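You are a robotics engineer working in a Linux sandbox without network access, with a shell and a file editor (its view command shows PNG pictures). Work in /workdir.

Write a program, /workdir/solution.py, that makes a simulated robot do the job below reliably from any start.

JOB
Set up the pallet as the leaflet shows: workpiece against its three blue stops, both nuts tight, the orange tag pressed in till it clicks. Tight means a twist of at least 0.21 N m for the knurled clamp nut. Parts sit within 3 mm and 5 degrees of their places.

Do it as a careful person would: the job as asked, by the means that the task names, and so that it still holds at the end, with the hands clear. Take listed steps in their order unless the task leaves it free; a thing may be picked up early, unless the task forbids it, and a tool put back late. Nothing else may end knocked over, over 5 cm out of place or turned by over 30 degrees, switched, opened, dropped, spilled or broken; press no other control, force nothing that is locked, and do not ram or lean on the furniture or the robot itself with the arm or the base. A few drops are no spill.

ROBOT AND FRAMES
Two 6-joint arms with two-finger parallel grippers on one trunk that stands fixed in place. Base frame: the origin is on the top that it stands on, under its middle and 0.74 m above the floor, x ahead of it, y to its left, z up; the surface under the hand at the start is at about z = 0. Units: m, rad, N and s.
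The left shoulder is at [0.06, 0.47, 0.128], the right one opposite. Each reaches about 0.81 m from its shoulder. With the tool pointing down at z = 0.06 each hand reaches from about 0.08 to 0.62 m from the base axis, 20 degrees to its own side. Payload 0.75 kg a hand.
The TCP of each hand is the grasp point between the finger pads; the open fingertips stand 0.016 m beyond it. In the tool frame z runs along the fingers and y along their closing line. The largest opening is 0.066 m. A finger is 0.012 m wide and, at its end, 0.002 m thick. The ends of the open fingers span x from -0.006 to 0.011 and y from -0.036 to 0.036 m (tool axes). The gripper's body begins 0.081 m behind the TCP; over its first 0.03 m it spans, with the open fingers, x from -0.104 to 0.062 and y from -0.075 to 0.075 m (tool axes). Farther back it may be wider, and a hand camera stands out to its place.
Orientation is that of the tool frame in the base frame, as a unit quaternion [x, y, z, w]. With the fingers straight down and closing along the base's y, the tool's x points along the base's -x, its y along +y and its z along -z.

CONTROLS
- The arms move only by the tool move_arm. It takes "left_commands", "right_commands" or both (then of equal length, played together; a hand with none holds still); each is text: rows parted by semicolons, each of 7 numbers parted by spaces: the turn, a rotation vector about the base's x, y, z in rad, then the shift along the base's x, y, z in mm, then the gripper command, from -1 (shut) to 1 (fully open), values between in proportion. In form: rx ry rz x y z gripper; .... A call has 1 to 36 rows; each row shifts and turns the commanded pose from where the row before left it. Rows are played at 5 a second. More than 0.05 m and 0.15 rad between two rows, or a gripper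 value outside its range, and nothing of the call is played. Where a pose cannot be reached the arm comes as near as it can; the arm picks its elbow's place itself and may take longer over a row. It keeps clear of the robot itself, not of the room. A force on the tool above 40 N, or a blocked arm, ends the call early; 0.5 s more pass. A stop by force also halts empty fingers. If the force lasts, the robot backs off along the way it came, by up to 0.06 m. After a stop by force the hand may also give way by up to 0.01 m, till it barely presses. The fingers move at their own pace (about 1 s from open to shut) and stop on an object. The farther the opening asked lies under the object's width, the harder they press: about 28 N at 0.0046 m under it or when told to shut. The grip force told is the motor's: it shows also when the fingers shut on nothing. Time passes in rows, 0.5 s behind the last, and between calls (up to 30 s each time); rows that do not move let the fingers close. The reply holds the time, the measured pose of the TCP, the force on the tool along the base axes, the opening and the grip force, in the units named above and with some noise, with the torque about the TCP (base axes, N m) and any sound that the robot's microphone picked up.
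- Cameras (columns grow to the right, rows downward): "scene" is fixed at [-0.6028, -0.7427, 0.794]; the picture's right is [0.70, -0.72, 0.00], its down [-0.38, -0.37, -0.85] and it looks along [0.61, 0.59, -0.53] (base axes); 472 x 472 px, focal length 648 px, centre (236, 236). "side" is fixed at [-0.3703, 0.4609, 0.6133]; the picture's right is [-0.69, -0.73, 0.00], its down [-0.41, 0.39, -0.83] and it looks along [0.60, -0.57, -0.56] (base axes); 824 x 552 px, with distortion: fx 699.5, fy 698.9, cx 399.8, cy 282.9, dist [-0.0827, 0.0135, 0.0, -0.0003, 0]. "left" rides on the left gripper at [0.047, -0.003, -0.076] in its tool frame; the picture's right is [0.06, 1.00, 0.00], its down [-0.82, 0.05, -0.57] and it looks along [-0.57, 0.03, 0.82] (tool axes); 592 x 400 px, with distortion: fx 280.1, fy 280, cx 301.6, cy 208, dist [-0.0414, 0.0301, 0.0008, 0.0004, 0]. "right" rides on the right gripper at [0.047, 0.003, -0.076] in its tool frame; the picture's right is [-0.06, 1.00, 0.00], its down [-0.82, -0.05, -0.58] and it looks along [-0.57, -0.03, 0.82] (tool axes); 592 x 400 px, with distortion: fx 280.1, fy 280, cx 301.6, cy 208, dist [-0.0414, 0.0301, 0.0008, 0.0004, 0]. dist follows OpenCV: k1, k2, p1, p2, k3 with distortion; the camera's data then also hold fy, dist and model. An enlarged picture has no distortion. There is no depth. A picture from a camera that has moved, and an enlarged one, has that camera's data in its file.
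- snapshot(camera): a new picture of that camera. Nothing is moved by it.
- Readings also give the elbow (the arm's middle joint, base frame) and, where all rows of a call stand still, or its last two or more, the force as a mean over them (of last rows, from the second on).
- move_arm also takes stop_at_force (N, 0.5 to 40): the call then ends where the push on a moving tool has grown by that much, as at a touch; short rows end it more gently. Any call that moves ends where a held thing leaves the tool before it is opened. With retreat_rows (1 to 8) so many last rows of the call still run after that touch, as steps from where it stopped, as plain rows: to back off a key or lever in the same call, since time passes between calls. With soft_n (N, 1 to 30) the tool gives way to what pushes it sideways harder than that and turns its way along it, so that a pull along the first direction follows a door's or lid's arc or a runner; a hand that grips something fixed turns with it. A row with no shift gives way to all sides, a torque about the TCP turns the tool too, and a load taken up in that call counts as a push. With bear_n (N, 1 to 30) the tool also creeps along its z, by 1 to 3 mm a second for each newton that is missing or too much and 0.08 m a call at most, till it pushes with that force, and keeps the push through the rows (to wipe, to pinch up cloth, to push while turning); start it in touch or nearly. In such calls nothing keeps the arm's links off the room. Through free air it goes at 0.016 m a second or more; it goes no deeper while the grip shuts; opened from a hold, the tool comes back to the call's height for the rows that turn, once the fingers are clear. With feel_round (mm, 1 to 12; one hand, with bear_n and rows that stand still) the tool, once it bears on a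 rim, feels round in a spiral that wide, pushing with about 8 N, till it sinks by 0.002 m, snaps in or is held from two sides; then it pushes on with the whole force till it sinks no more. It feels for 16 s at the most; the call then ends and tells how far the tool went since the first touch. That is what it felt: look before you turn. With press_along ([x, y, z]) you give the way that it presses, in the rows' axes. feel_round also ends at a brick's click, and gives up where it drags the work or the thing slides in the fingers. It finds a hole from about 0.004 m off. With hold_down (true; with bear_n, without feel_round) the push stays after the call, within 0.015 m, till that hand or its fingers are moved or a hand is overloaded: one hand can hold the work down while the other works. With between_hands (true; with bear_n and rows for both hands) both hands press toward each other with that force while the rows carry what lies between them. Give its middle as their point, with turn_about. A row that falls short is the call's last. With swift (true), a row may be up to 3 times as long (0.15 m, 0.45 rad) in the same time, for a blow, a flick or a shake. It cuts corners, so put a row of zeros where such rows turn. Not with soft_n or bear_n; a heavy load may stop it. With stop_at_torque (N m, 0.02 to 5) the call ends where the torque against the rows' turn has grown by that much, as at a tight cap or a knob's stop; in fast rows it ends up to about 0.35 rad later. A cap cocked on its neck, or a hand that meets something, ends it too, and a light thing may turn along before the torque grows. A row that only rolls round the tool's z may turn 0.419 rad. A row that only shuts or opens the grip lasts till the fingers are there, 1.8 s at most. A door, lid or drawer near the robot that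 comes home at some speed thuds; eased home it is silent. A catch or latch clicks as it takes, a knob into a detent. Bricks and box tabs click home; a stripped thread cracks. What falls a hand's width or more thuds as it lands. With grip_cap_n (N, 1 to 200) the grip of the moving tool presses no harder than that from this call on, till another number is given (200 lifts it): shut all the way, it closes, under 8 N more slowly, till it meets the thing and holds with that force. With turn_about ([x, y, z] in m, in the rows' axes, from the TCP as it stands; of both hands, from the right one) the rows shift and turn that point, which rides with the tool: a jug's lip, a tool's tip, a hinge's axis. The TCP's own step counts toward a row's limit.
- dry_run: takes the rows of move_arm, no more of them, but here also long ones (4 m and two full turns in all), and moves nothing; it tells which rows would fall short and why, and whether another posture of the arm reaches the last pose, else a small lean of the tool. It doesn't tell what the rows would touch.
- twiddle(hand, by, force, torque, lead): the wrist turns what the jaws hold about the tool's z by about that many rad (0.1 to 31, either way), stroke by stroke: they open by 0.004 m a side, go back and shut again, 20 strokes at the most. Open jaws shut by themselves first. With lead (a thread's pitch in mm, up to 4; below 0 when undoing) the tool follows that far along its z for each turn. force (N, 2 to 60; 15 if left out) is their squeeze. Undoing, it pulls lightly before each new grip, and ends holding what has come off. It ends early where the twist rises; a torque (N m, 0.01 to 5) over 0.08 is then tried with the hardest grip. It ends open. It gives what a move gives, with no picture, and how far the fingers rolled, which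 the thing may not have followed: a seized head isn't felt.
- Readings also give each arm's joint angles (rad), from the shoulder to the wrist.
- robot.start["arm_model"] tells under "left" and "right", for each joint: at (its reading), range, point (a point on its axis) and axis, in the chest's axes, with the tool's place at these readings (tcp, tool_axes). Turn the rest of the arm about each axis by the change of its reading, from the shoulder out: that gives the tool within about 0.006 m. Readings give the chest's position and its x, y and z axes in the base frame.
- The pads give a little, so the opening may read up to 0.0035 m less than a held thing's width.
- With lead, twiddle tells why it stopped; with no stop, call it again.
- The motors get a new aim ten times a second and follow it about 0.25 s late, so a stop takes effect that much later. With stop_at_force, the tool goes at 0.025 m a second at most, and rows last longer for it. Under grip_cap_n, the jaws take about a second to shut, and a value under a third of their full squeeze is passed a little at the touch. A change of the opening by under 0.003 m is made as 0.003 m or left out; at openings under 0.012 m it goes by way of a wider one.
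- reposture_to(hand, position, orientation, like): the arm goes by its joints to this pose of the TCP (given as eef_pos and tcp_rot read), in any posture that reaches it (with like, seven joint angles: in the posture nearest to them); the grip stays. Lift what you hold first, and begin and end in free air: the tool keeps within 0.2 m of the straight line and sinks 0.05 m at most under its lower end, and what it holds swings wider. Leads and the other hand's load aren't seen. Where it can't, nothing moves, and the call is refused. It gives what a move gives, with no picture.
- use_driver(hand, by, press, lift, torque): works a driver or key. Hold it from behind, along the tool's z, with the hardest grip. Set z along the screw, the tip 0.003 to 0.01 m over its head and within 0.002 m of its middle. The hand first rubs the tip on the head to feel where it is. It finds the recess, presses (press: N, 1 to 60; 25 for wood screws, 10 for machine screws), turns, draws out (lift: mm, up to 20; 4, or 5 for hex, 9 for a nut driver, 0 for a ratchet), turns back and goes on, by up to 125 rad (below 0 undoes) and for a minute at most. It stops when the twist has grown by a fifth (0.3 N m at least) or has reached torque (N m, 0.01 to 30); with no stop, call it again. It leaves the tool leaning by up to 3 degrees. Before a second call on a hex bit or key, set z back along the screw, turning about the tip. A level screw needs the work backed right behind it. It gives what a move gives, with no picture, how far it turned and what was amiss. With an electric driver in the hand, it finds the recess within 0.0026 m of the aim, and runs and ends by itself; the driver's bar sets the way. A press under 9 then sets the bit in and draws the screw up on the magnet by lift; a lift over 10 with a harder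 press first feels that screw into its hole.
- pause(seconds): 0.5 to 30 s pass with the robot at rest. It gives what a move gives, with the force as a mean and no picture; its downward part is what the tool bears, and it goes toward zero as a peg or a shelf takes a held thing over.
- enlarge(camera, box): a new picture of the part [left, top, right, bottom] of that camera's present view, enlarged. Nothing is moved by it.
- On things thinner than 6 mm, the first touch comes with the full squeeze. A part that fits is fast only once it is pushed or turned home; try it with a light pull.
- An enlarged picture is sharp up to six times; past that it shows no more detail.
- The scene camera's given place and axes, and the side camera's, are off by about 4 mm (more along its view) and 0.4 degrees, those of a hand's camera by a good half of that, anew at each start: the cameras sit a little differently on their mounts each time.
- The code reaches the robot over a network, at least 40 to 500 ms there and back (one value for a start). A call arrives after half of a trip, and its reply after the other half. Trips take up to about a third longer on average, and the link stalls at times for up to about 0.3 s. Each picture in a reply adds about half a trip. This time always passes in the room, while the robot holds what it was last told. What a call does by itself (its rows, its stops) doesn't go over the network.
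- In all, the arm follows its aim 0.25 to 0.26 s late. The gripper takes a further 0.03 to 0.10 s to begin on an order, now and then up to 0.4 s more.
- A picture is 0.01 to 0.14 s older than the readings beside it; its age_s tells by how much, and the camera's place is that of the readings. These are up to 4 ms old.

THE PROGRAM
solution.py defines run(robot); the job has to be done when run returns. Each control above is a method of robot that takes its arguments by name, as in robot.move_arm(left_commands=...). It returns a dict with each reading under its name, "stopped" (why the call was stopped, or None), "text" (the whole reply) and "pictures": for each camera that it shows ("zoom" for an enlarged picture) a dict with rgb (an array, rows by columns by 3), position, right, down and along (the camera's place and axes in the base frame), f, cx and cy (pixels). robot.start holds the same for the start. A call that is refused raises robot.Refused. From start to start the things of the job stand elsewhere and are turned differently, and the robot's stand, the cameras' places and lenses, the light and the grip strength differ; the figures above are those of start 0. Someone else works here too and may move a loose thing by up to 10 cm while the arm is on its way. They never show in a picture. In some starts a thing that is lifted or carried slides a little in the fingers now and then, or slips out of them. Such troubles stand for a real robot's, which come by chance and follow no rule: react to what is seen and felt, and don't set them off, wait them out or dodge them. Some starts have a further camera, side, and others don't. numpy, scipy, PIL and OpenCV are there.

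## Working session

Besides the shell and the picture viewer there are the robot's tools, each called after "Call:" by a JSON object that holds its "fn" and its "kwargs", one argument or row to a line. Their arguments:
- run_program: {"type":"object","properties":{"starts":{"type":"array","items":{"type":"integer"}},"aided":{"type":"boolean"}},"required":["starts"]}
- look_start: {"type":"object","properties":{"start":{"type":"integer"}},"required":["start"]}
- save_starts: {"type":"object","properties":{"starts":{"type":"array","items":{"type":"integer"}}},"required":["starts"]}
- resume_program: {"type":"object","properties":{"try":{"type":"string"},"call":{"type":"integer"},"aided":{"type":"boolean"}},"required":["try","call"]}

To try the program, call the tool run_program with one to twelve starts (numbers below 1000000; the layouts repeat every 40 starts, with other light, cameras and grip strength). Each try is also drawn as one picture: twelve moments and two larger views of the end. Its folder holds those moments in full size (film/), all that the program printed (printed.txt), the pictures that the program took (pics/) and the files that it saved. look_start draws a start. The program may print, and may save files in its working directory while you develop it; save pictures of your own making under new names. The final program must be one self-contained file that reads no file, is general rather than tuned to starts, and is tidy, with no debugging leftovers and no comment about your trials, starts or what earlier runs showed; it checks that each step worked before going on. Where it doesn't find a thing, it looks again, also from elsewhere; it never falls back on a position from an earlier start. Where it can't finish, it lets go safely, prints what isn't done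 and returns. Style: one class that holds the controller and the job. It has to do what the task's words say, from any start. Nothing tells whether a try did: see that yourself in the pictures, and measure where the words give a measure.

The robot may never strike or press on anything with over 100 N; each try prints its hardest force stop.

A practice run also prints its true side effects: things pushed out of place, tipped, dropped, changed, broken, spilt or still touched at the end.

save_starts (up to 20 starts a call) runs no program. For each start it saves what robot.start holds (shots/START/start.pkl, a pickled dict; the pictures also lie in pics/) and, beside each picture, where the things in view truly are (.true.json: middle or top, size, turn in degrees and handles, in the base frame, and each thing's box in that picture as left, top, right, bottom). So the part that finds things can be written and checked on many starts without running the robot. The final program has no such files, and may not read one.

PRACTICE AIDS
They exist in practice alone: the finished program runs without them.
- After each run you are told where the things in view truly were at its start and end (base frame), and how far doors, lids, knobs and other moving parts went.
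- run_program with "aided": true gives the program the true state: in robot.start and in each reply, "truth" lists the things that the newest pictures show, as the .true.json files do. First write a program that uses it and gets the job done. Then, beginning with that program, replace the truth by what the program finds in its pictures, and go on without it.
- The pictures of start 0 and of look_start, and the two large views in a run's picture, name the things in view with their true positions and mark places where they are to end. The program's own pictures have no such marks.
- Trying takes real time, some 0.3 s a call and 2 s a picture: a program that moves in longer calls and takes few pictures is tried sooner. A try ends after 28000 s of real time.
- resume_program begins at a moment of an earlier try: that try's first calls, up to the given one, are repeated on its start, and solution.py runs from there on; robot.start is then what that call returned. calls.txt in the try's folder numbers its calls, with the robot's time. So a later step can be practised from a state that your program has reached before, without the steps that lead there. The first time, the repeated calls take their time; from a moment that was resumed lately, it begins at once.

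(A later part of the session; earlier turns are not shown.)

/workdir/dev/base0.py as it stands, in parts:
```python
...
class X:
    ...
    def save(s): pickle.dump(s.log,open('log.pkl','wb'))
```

View /workdir/start0/pics/000_side.png

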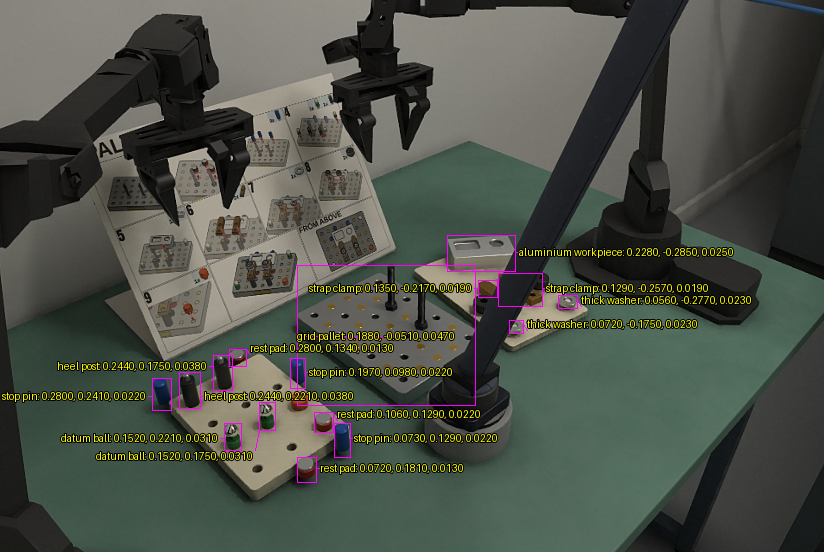

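```bash
cd /workdir; ls runs/004_start0/pics runs/009_start3 runs/009_start3/pics runs/006_start1/pics; cat shots/3/pics/000_side.true.json 2>/dev/null | head -c 3000; ls shots/3/pics; cat dev/t_survey.py
```

```text
runs/004_start0/pics:
000_left.json
000_left.png
000_right.json
000_right.png
000_scene.json
000_scene.png
000_side.json
000_side.png
001_zoom.json
001_zoom.png
002_zoom.json
002_zoom.png
003_zoom.json
003_zoom.png
004_zoom.json
004_zoom.png
005_zoom.json
005_zoom.png
006_zoom.json
006_zoom.png
007_zoom.json
007_zoom.png
008_zoom.json
008_zoom.png

runs/006_start1/pics:
000_left.json
000_left.png
000_right.json
000_right.png
000_scene.json
000_scene.png
000_side.json
000_side.png
006_right.json
006_right.png
009_right.json
009_right.png
010_zoom.json
010_zoom.png
014_right.json
014_right.png
017_right.json
017_right.png
021_right.json
021_right.png
024_right.json
024_right.png
028_right.json
028_right.png
031_right.json
031_right.png
035_right.json
035_right.png
036_zoom.json
036_zoom.png
039_right.json
039_right.png
040_zoom.json
040_zoom.png
046_left.json
046_left.png
049_left.json
049_left.png
053_left.json
053_left.png
056_left.json
056_left.png
060_left.json
060_left.png
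064_left.json
064_left.png
067_left.json
067_left.png
071_left.json
071_left.png
072_zoom.json
072_zoom.png

runs/009_start3:
calls.txt
film
film.png
log.pkl
pics
printed.txt
solution.py

runs/009_start3/pics:
000_left.json
000_left.png
000_right.json
000_right.png
000_scene.json
000_scene.png
000_side.json
000_side.png
002_left.json
002_left.png
003_right.json
003_right.png
006_left.json
006_left.png
007_right.json
007_right.png
009_left.json
009_left.png
010_right.json
010_right.png
012_left.json
012_left.png
013_right.json
013_right.png
016_left.json
016_left.png
019_left.json
019_left.png
023_right.json
023_right.png
026_right.json
026_right.png
{"time_s": 0.0, "things": [{"name": "grid pallet", "centre": [0.145, -0.04, 0.047], "size": [0.22, 0.16, 0.094], "yaw": -90.0, "tilt": 0, "foot_top_z": [0.0, 0.095], "box": [331, 264, 477, 392]}, {"name": "rest pad", "centre": [0.106, 0.221, 0.022], "size": [0.02, 0.02, 0.026], "yaw": -90.0, "tilt": 0, "foot_top_z": [0.009, 0.035], "box": [431, 216, 442, 227]}, {"name": "rest pad", "centre": [0.106, 0.175, 0.022], "size": [0.02, 0.02, 0.026], "yaw": -90.0, "tilt": 0, "foot_top_z": [0.009, 0.035], "box": [423, 229, 434, 241]}, {"name": "rest pad", "centre": [0.106, 0.129, 0.022], "size": [0.02, 0.02, 0.026], "yaw": -90.0, "tilt": 0, "foot_top_z": [0.009, 0.035], "box": [415, 242, 426, 256]}, {"name": "stop pin", "centre": [0.168, 0.255, 0.022], "size": [0.016, 0.016, 0.044], "yaw": 176.0, "tilt": 0, "foot_top_z": [0.0, 0.044], "box": [469, 209, 478, 226]}, {"name": "stop pin", "centre": [0.23, 0.098, 0.022], "size": [0.016, 0.016, 0.044], "yaw": 161.0, "tilt": 0, "foot_top_z": [0.0, 0.044], "box": [479, 264, 490, 289]}, {"name": "stop pin", "centre": [0.186, 0.089, 0.018], "size": [0.016, 0.016, 0.044], "yaw": 50.0, "tilt": 47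, "foot_top_z": [-0.005, 0.041], "box": [450, 271, 463, 282]}, {"name": "heel post", "centre": [0.28, 0.134, 0.03], "size": [0.018, 0.018, 0.059], "yaw": 109.0, "tilt": 0, "foot_top_z": [0.0, 0.059], "box": [513, 258, 527, 283]}, {"name": "heel post", "centre": [0.244, 0.175, 0.038], "size": [0.018, 0.018, 0.059], "yaw": -90.0, "tilt": 0, "foot_top_z": [0.009, 0.068], "box": [498, 241, 510, 257]}, {"name": "datum ball", "centre": [0.152, 0.221, 0.031], "size": [0.016, 0.016, 0.044], "yaw": -90.0, "tilt": 0, "foot_top_z": [0.009, 0.053], "box": [455, 214, 465, 232]}, {"name": "datum ball", "centre": [0.073, 0.145, 0.022], "size": [0.016, 0.016, 0.044], "yaw": -98.0, "tilt": 0, "foot_top_z": [0.0, 0.044], "box": [402, 232, 410, 254]}, {"name": "aluminium workpiece", "centre": [0.257, -0.279, 0.025], "size": [0.1, 0.058, 0.024], "yaw": -97.0, "tilt": 0, "foot_top_z": [0.013, 0.037], "box": [387, 422, 467, 516]}, {"name": "strap clamp", "centre": [0.161, -0.247, 0.019], "size": [0.022, 0.078, 0.012], "yaw": -97.0, "tilt": 0, "foot_top_z": [0.013, 0.025], "box": [334, 407, 394, 444]}, {"name": "thick washer", "centre": [0.096, -0.207, 0.023], "size": [0.024, 0.024, 0.005], "yaw": -97.0, "tilt": 0, "foot_top_z": [0.021, 0.026], "box": [321, 380, 342, 396]}, {"name": "strap clamp", "centre": [0.156, -0.287, 0.019], "size": [0.022, 0.078, 0.012], "yaw": -97.0, "tilt": 0, "foot_top_z": [0.013, 0.025], "box": [316, 429, 379, 469]}, {"name": "thick washer", "centre": [0.084, -0.31, 0.023], "size": [0.024, 0.024, 0.005], "yaw": -97.0, "tilt": 0, "foot_top_z": [0.021, 0.026], "box": [275, 436, 297, 455]}]}000_left.json
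000_left.png
000_left.true.json
000_right.json
000_right.png
000_right.true.json
000_scene.json
000_scene.png
000_scene.true.json
000_side.json
000_side.png
000_side.true.json
import pickle, time
def run(robot):
    r=robot.start; log=[]; arms={}
    def meas(h): return pose(Rotation.from_quat(r[h+'_tcp_rot']).as_matrix(),r[h+'_eef_pos'])
    def q(h): return np.delete(r[h+'_joint angles'],2)
    for h in HANDS:
        a=SimpleNamespace(shoulder=np.array([.06,-MIRROR[h]*.47,.128]),mirror=MIRROR[h],cmd=meas(h),e=np.zeros(6),bias=np.zeros(6)); arms[h]=a
    def plan(h,T):
        a=arms[h]; q0=q(h); q1=joints_for(a,T); d=step_between(meas(h),T)
        return int(np.ceil(max(np.linalg.norm(d[3:])/.04,np.linalg.norm(d[:3])/.125,1)))
    def go(T):
        nonlocal r
        n=max(plan(h,T[h]) for h in T); kw={}; q0={h:q(h) for h in T}
        for h in T:
            a=arms[h]; qq=q(h); d=step_between(meas(h),T[h]); rows=[]
            for k in list(range(1,n+1))+[n]:
                qn=joints_for(a,nudged(meas(h),d*k/n)); a.e=np.where(abs(qn-qq)>1e-3,JOINT_PLAY*np.sign(qn-qq),a.e); qq=qn
                c=forward(a,qn+a.e+a.bias); s=step_between(a.cmd,c); s/=max(1,np.linalg.norm(s[:3])/.149,np.linalg.norm(s[3:])/.049); a.cmd=nudged(a.cmd,s)
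                rows.append(' '.join('%.5f'%v for v in np.r_[s[:3],s[3:]*1000,1]))
            kw[h+'_commands']=';'.join(rows)
        r=robot.move_arm(**kw); log.append(('go',r))
        for h in T:
            a=arms[h]
            if r['stopped']: a.cmd=meas(h); print(r['stopped'])
            off=joints_for(a,a.cmd)-q(h); moved=abs(q(h)-q0[h])>.003
            a.e=np.where(moved,a.e,np.clip(off-a.bias,-JOINT_PLAY,JOINT_PLAY)); a.bias=off-a.e
            s=step_between(T[h],meas(h)); log.append(('err',dict(h=h,s=s,n=n,pictures={})))
    def snap(h): log.append(('snap',robot.snapshot(camera=h)))
    def view(h,x,y,z,yaw,lean):
        return tool_pose((x,y,z),yaw*DEG,lean*DEG)
    L=[(.2,.2,.19,-80,22),(.13,.2,.19,-90,22),(.13,.12,.19,-90,20),(.24,.11,.19,-90,20)]
    R=[(.23,-.27,.19,80,20),(.12,-.27,.19,90,20),(.12,-.2,.19,90,20),(.23,-.19,.19,90,20)]
    for l,rr in zip(L,R):
        go({'left':view('left',*l),'right':view('right',*rr)}); snap('left'); snap('right')
    go({'left':view('left',.17,.02,.17,-70,15),'right':view('right',.24,-.28,.19,90,10)}); snap('left')
    for i in range(2): go({'left':view('left',.17,.02,.14,-70,5)})
    snap('left')
    go({'left':view('left',.24,.2,.19,-70,15)})
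    go({'right':view('right',.17,-.08,.17,70,15)}); snap('right')
    for i in range(2): go({'right':view('right',.17,-.08,.14,70,5)})
    snap('right')
    pickle.dump(log,open('log.pkl','wb'))
```

```bash
cd /workdir; python3 -c "
from PIL import Image
ims=[Image.open('runs/004_start0/pics/00%d_zoom.png'%i) for i in range(1,9)]
print([i.size for i in ims])
W=Image.new('RGB',(1648,1104))
for k in range(4): W.paste(ims[k],((k%2)*824,(k//2)*552))
W.save('/tmp/a.png')
W=Image.new('RGB',(1648,1104))
for k in range(4): W.paste(ims[4+k],((k%2)*824,(k//2)*552))
W.save('/tmp/b.png')
"
```

```text
[(824, 549), (824, 549), (824, 549), (824, 549), (824, 549), (824, 549), (824, 549), (824, 549)]
```

View /tmp/a.png

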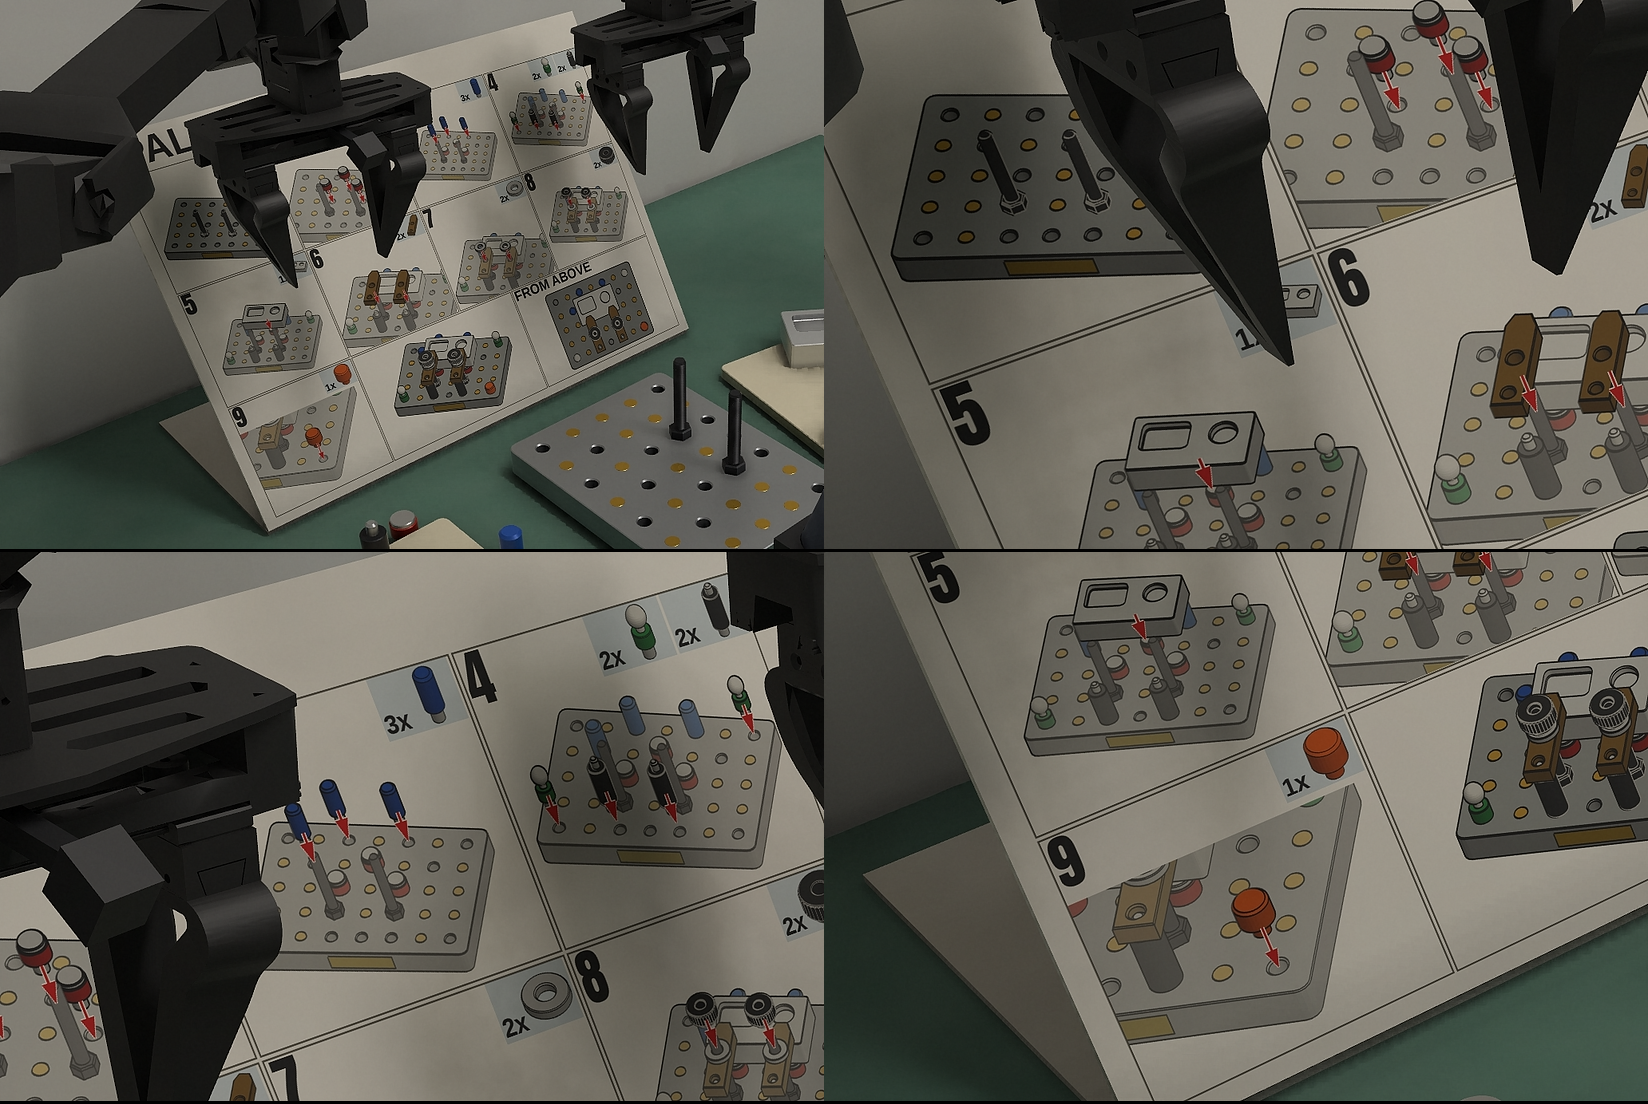

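View /tmp/b.png

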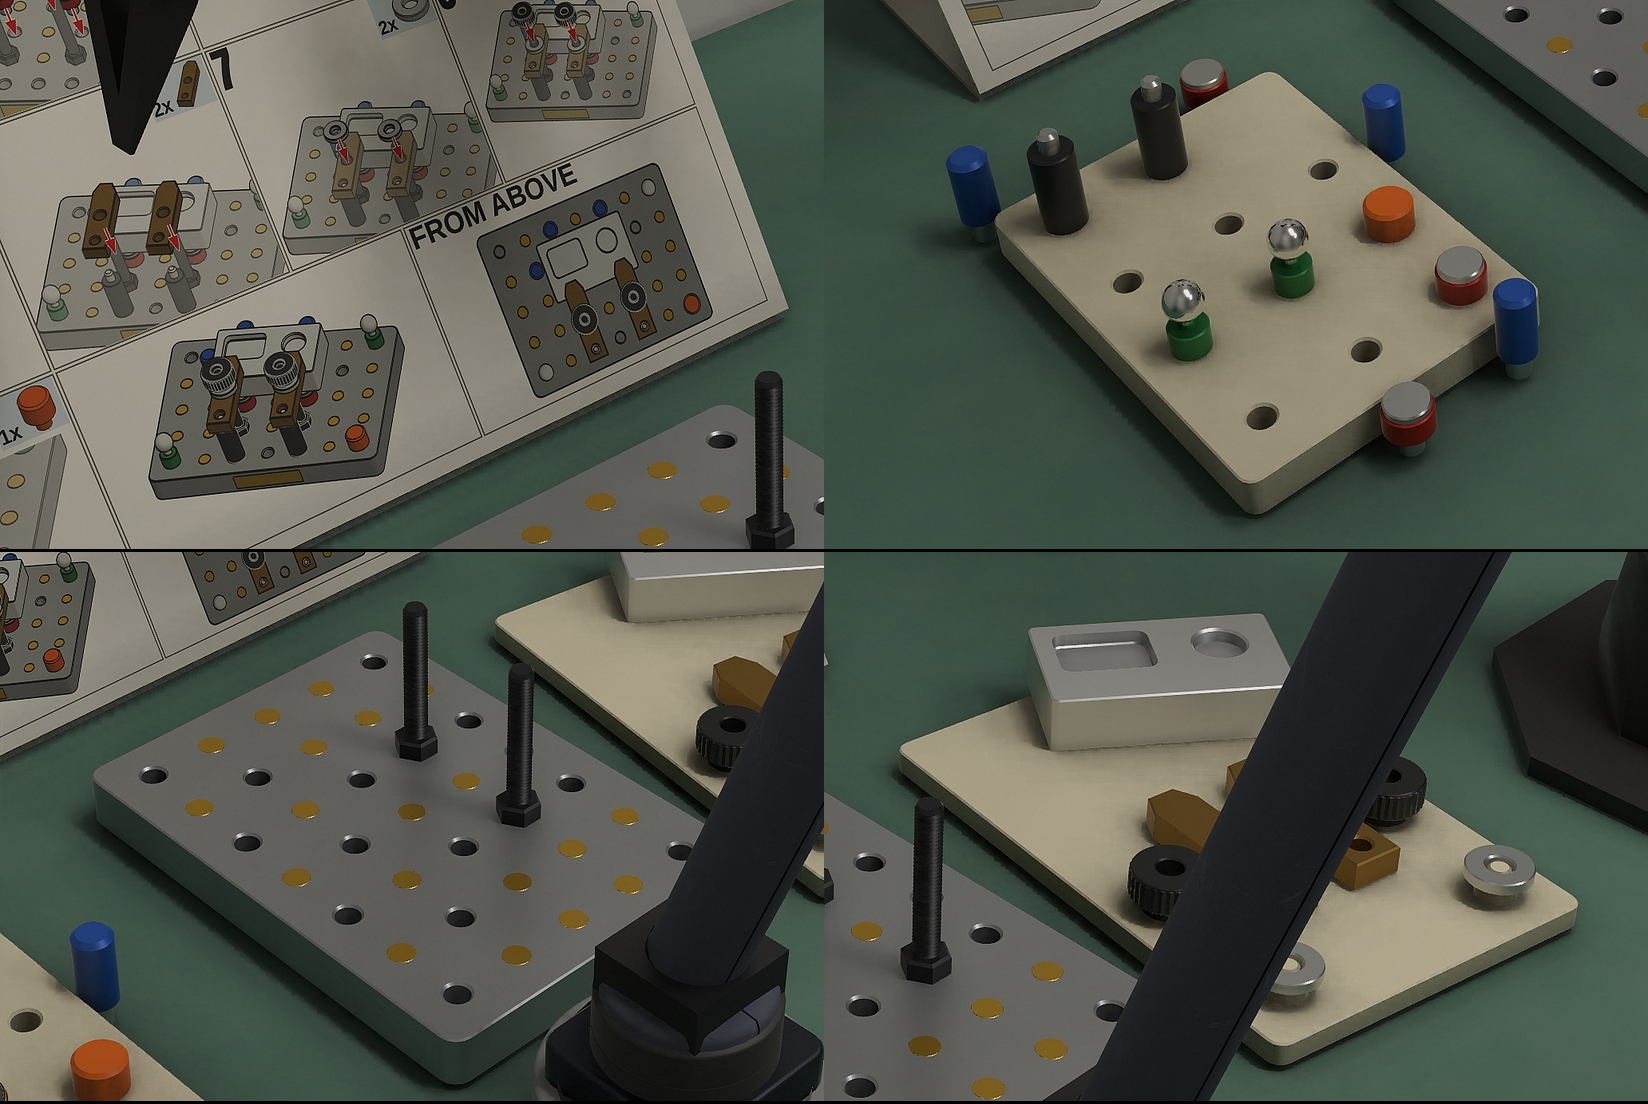

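```bash
cd /workdir; cat > dev/truth.py <<'E'
import json,glob
def truth(n):
    T={}
    for f in glob.glob('/workdir/shots/%d/pics/*.true.json'%(n%40)):
        for t in json.load(open(f))['things']: T[(t['name'],tuple(t['centre']))]=t
    return list(T.values())
if __name__=='__main__':
    for n in range(40):
        T=truth(n)
        print(n,len(T),' '.join('%s:T%d(%d,%d)'%(t['name'].split()[0],t['tilt'],t['centre'][0]*1000,t['centre'][1]*1000) for t in T if t['tilt']>3), '| W',' '.join('%d,%d,%d'%tuple(1000*c for c in t['centre']) for t in T if 'washer' in t['name']))
E
python3 dev/truth.py
```

```text
0 16  | W 72,-175,23 56,-277,23
1 16 heel:T90(237,287) | W 96,-212,23 71,-313,23
2 16 stop:T90(245,72) heel:T90(310,226) | W 106,-195,23 93,-299,23
3 16 stop:T47(186,89) | W 96,-207,23 84,-310,23
4 16 rest:T180(26,123) stop:T90(238,81) | W 76,-206,23 60,-309,23
5 16 rest:T90(52,145) heel:T90(308,227) datum:T90(211,91) | W 23,-208,23 20,-312,23
6 16 rest:T180(286,57) | W 70,-224,23 87,-326,23
7 16 rest:T180(30,224) rest:T180(27,118) stop:T90(146,271) | W 110,-195,23 88,-297,23
8 16 rest:T180(77,293) rest:T90(108,84) | W 109,-200,23 98,-303,23
9 16  | W 70,-204,23 57,-308,23
10 16  | W 38,-227,23 43,-331,23
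11 16 rest:T180(248,50) | W 81,-206,23 82,-310,23
12 16 rest:T180(30,176) stop:T90(245,73) heel:T90(306,208) | W 106,-205,23 82,-306,23
13 16 stop:T90(255,77) | W 29,-202,23 36,-306,23
14 16  | W 86,-190,23 48,-287,23
15 16  | W 50,-213,23 39,-316,23
16 16  | W 83,-231,23 101,-333,23
17 16 rest:T90(99,86) stop:T90(247,75) | W 98,-200,23 99,-304,23
18 16 rest:T67(10,118) stop:T90(235,275) stop:T90(249,83) | W 110,-202,23 103,-306,23
19 16 heel:T90(265,282) | W 83,-192,23 75,-296,23
20 16  | W 89,-226,23 101,-330,23
21 16 stop:T90(229,107) | W 84,-234,23 104,-336,23
22 16 datum:T90(240,58) | W 84,-224,23 93,-328,23
23 16 rest:T180(253,68) datum:T90(136,275) | W 56,-205,23 43,-308,23
24 16 rest:T90(110,90) heel:T90(311,240) | W 99,-208,23 80,-310,23
25 16 stop:T90(305,242) | W 12,-217,23 18,-321,23
26 16 rest:T180(25,119) datum:T90(297,233) | W 21,-199,23 23,-303,23
27 16 stop:T90(244,73) | W 72,-209,23 54,-311,23
28 16 stop:T90(238,77) heel:T90(309,203) | W 44,-214,23 38,-318,23
29 16 rest:T90(32,174) | W 100,-226,23 88,-329,23
30 16 rest:T180(27,173) | W 93,-219,23 97,-323,23
31 16 rest:T90(212,85) stop:T90(260,68) | W 90,-222,23 99,-326,23
32 16 stop:T47(192,89) heel:T90(242,66) | W 74,-216,23 62,-320,23
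33 16 rest:T180(271,295) rest:T180(258,47) | W 36,-206,23 23,-309,23
34 16  | W 66,-211,23 63,-315,23
35 16 rest:T90(109,84) | W 81,-192,23 81,-296,23
36 16 rest:T90(107,87) | W 19,-215,23 29,-318,23
37 16  | W 49,-204,23 43,-307,23
38 16 rest:T180(30,165) | W 80,-195,23 62,-298,23
39 16 rest:T67(101,91) | W 90,-203,23 61,-303,23
```

```bash
cd /workdir; cat > dev/a6.py <<'E'
import pickle,numpy as np,cv2
tiles=[]
for n in range(40):
    s=pickle.load(open('shots/%d/start.pkl'%n,'rb')); c=s['pictures']['scene']
    xs=np.linspace(.55,-.05,200); ys=np.linspace(.4,-.4,266)
    P=np.stack([*np.meshgrid(xs,ys,indexing='ij'),np.zeros((200,266))],-1)-c['position']
    R=np.array([c['right'],c['down'],c['along']]); p=P@R.T
    im=cv2.remap(c['rgb'],(p[...,0]/p[...,2]*c['f']+c['cx']).astype('f4'),(p[...,1]/p[...,2]*c['f']+c['cy']).astype('f4'),cv2.INTER_CUBIC)
    im=np.clip(im*(90/np.median(im)),0,255).astype('u1').copy()
    for x in(.3,.35): cv2.line(im,(0,int((.55-x)/.003)),(266,int((.55-x)/.003)),(255,0,0),1)
    cv2.putText(im,str(n),(3,195),0,.6,(255,255,0),2); tiles.append(im)
tiles+= [tiles[0]*0]*2
cv2.imwrite('/tmp/a.png',np.vstack([np.hstack(tiles[i*7:i*7+7]) for i in range(6)])[...,::-1])
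E
python3 dev/a6.py
```

```text
(no output)
```

View /tmp/a.png

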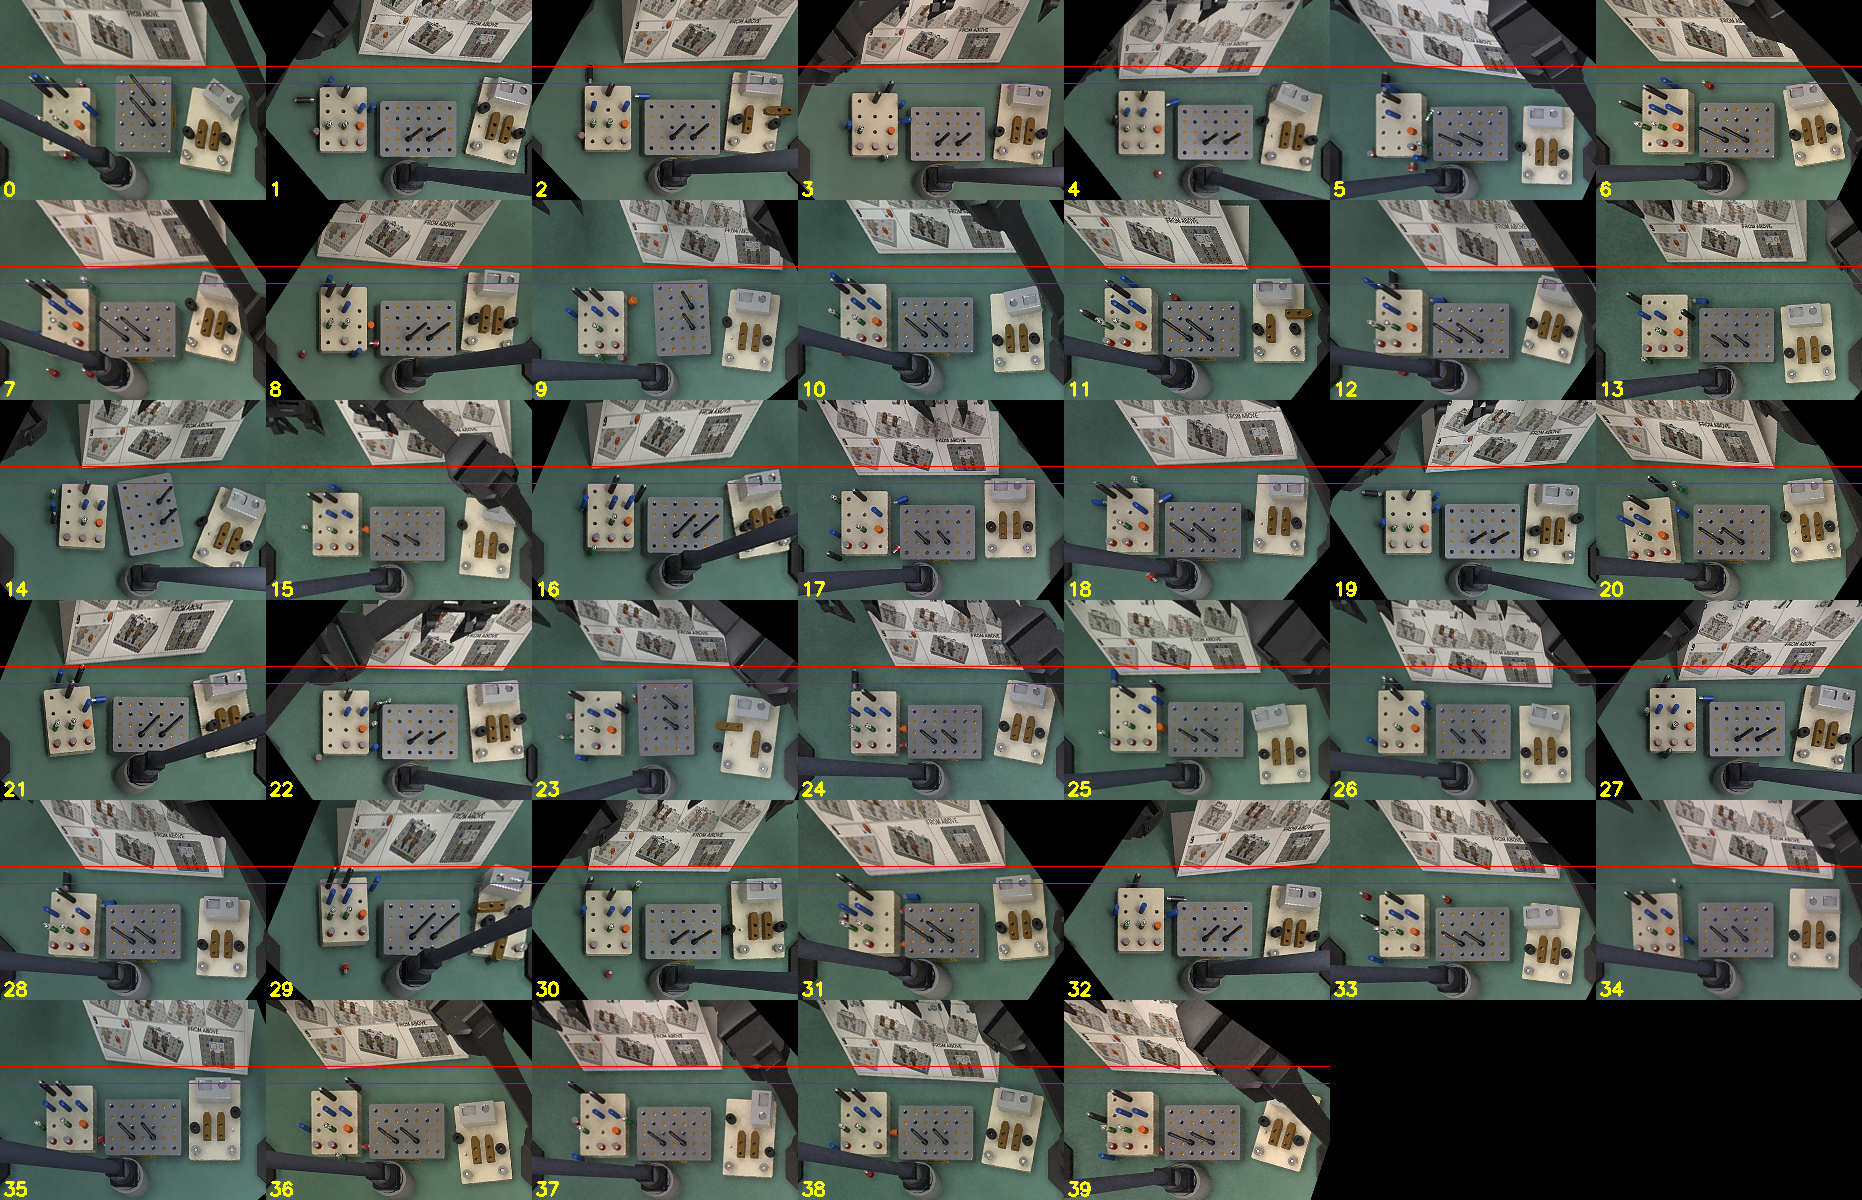

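```bash
cd /workdir; python3 -c "
from PIL import Image
S=[0,1,2,3,5,7,8,11,15,18,23,29]
W=Image.new('RGB',(592*3,400*4))
for k,s in enumerate(S):
    f=['009_left','010_right','016_left'][k%3]
    import os
    p='runs/009_start%d/pics/%s.png'%(s,f)
    W.paste(Image.open(p),((k%3)*592,(k//3)*400))
W.save('/tmp/a.png')
"; cat runs/006_start1/pics/010_zoom.json; cat runs/006_start1/pics/009_right.json; grep -n enlarge runs/006_start1/calls.txt runs/004_start0/calls.txt
```

```text
{"position": [0.1166, -0.0387, 0.2239], "right": [0.0666, 0.9977, -0.0091], "down": [0.8969, -0.0558, 0.4387], "along": [0.4372, -0.0374, -0.8986], "f": 544.8, "cx": 299.4, "cy": 412.3, "age_s": 0.032}{"position": [0.1166, -0.0387, 0.2239], "right": [0.0666, 0.9977, -0.0089], "down": [0.8969, -0.0559, 0.4387], "along": [0.4372, -0.0373, -0.8986], "f": 280.1, "cx": 301.6, "cy": 208.0, "fy": 280.0, "dist": [-0.0414, 0.0301, 0.0008, 0.0004, 0], "model": "radial", "age_s": 0.022}runs/006_start1/calls.txt:9:9 7.7 s enlarge
runs/006_start1/calls.txt:31:31 30.3 s enlarge
runs/006_start1/calls.txt:35:35 32.7 s enlarge
runs/006_start1/calls.txt:62:62 60.2 s enlarge
runs/004_start0/calls.txt:1:1 0.1 s enlarge
runs/004_start0/calls.txt:2:2 0.3 s enlarge
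runs/004_start0/calls.txt:3:3 0.5 s enlarge
runs/004_start0/calls.txt:4:4 0.7 s enlarge
runs/004_start0/calls.txt:5:5 0.9 s enlarge
runs/004_start0/calls.txt:6:6 1.1 s enlarge
runs/004_start0/calls.txt:7:7 1.3 s enlarge
runs/004_start0/calls.txt:8:8 1.5 s enlargeTraceback (most recent call last):
  File "<string>", line 9, in <module>
    W.paste(Image.open(p),((k%3)*592,(k//3)*400))
            ~~~~~~~~~~^^^
    fp = builtins.open(filename, "rb")
FileNotFoundError: [Errno 2] No such file or directory: 'runs/009_start7/pics/016_left.png'
```

View /tmp/a.png

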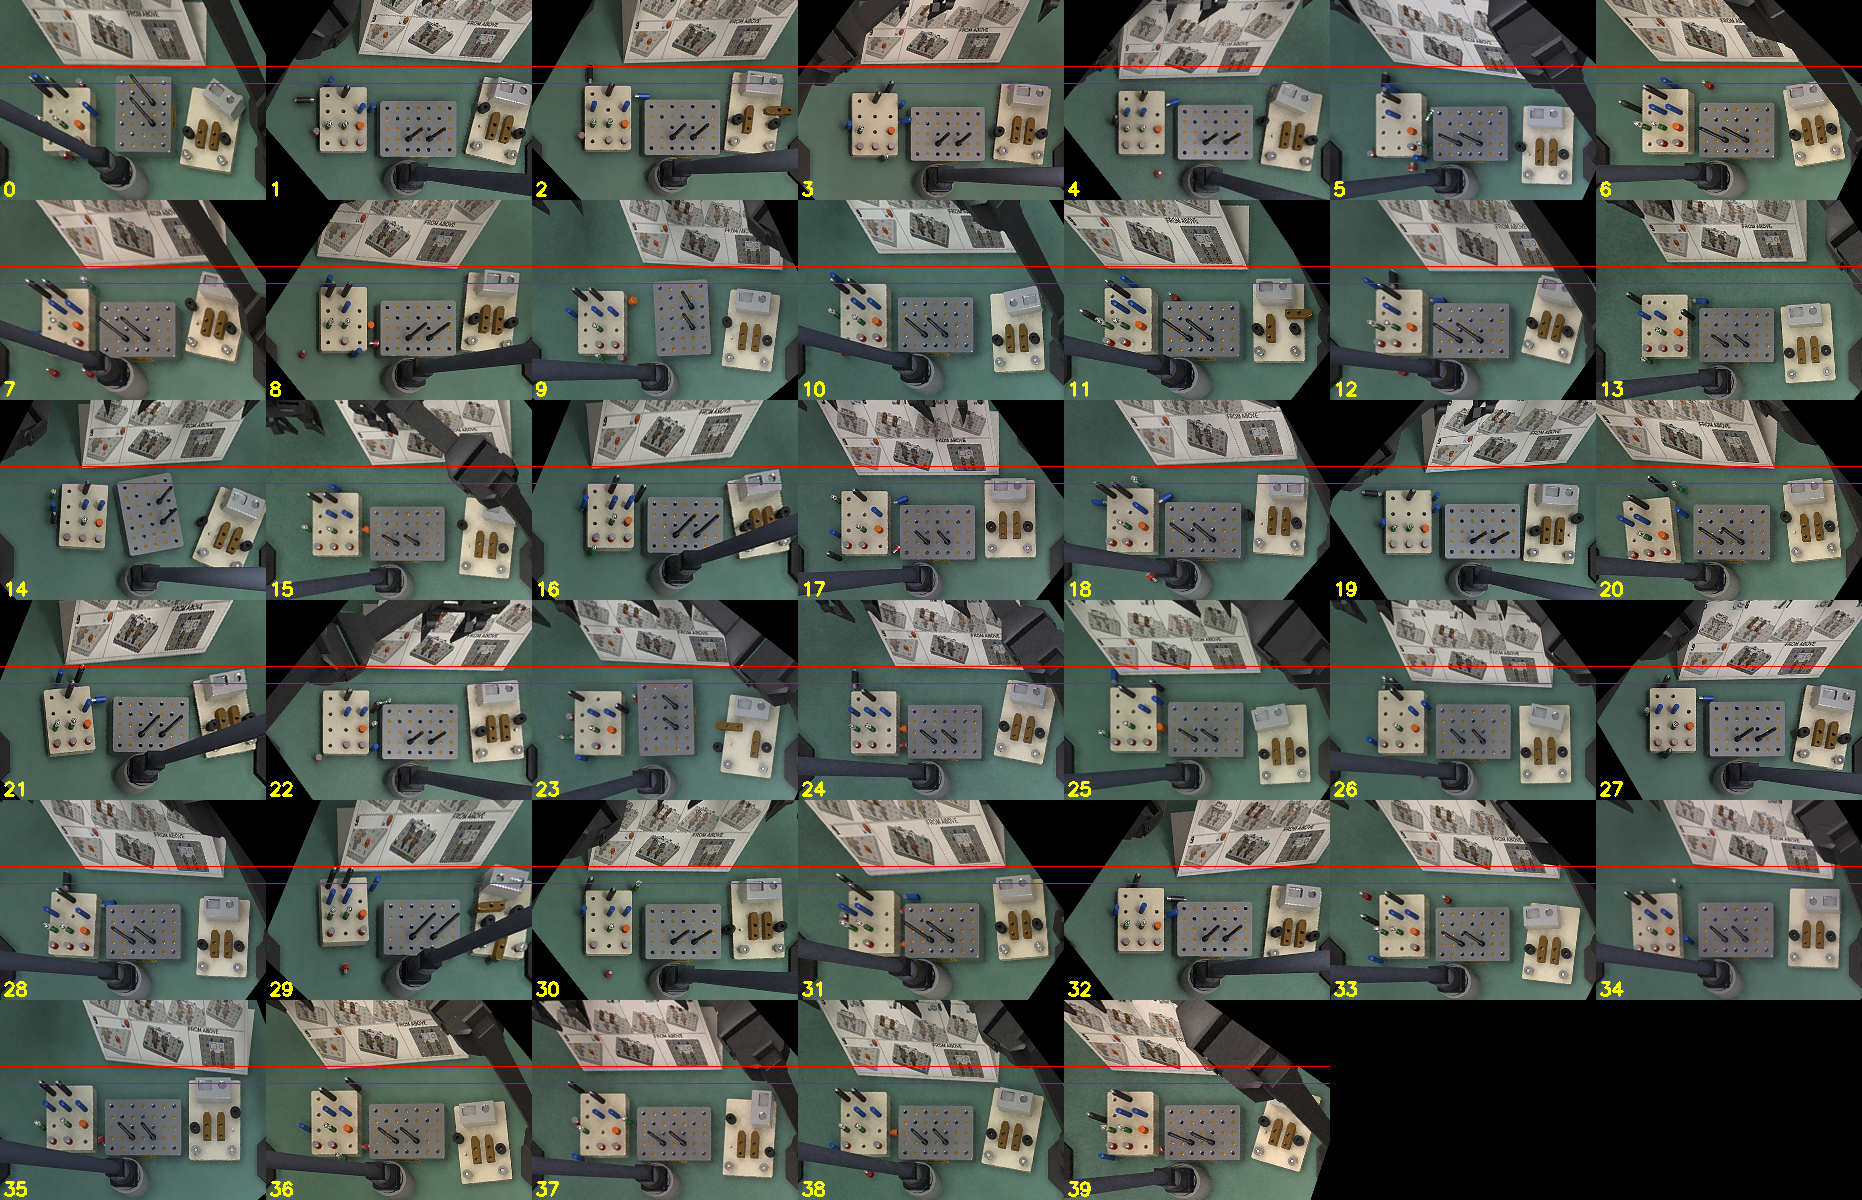

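```bash
cd /workdir; python3 -c "
from PIL import Image
import glob
S=[0,1,2,3,5,7,8,11,15,18,23,29]
W=Image.new('RGB',(592*3,400*4))
for k,s in enumerate(S):
    fs=sorted(glob.glob('runs/009_start%d/pics/0*_*t.png'%s))[2:]
    W.paste(Image.open(fs[[4,5,8][k%3]]),((k%3)*592,(k//3)*400))
W.save('/tmp/c.png')
"
```

```text
(no output)
```

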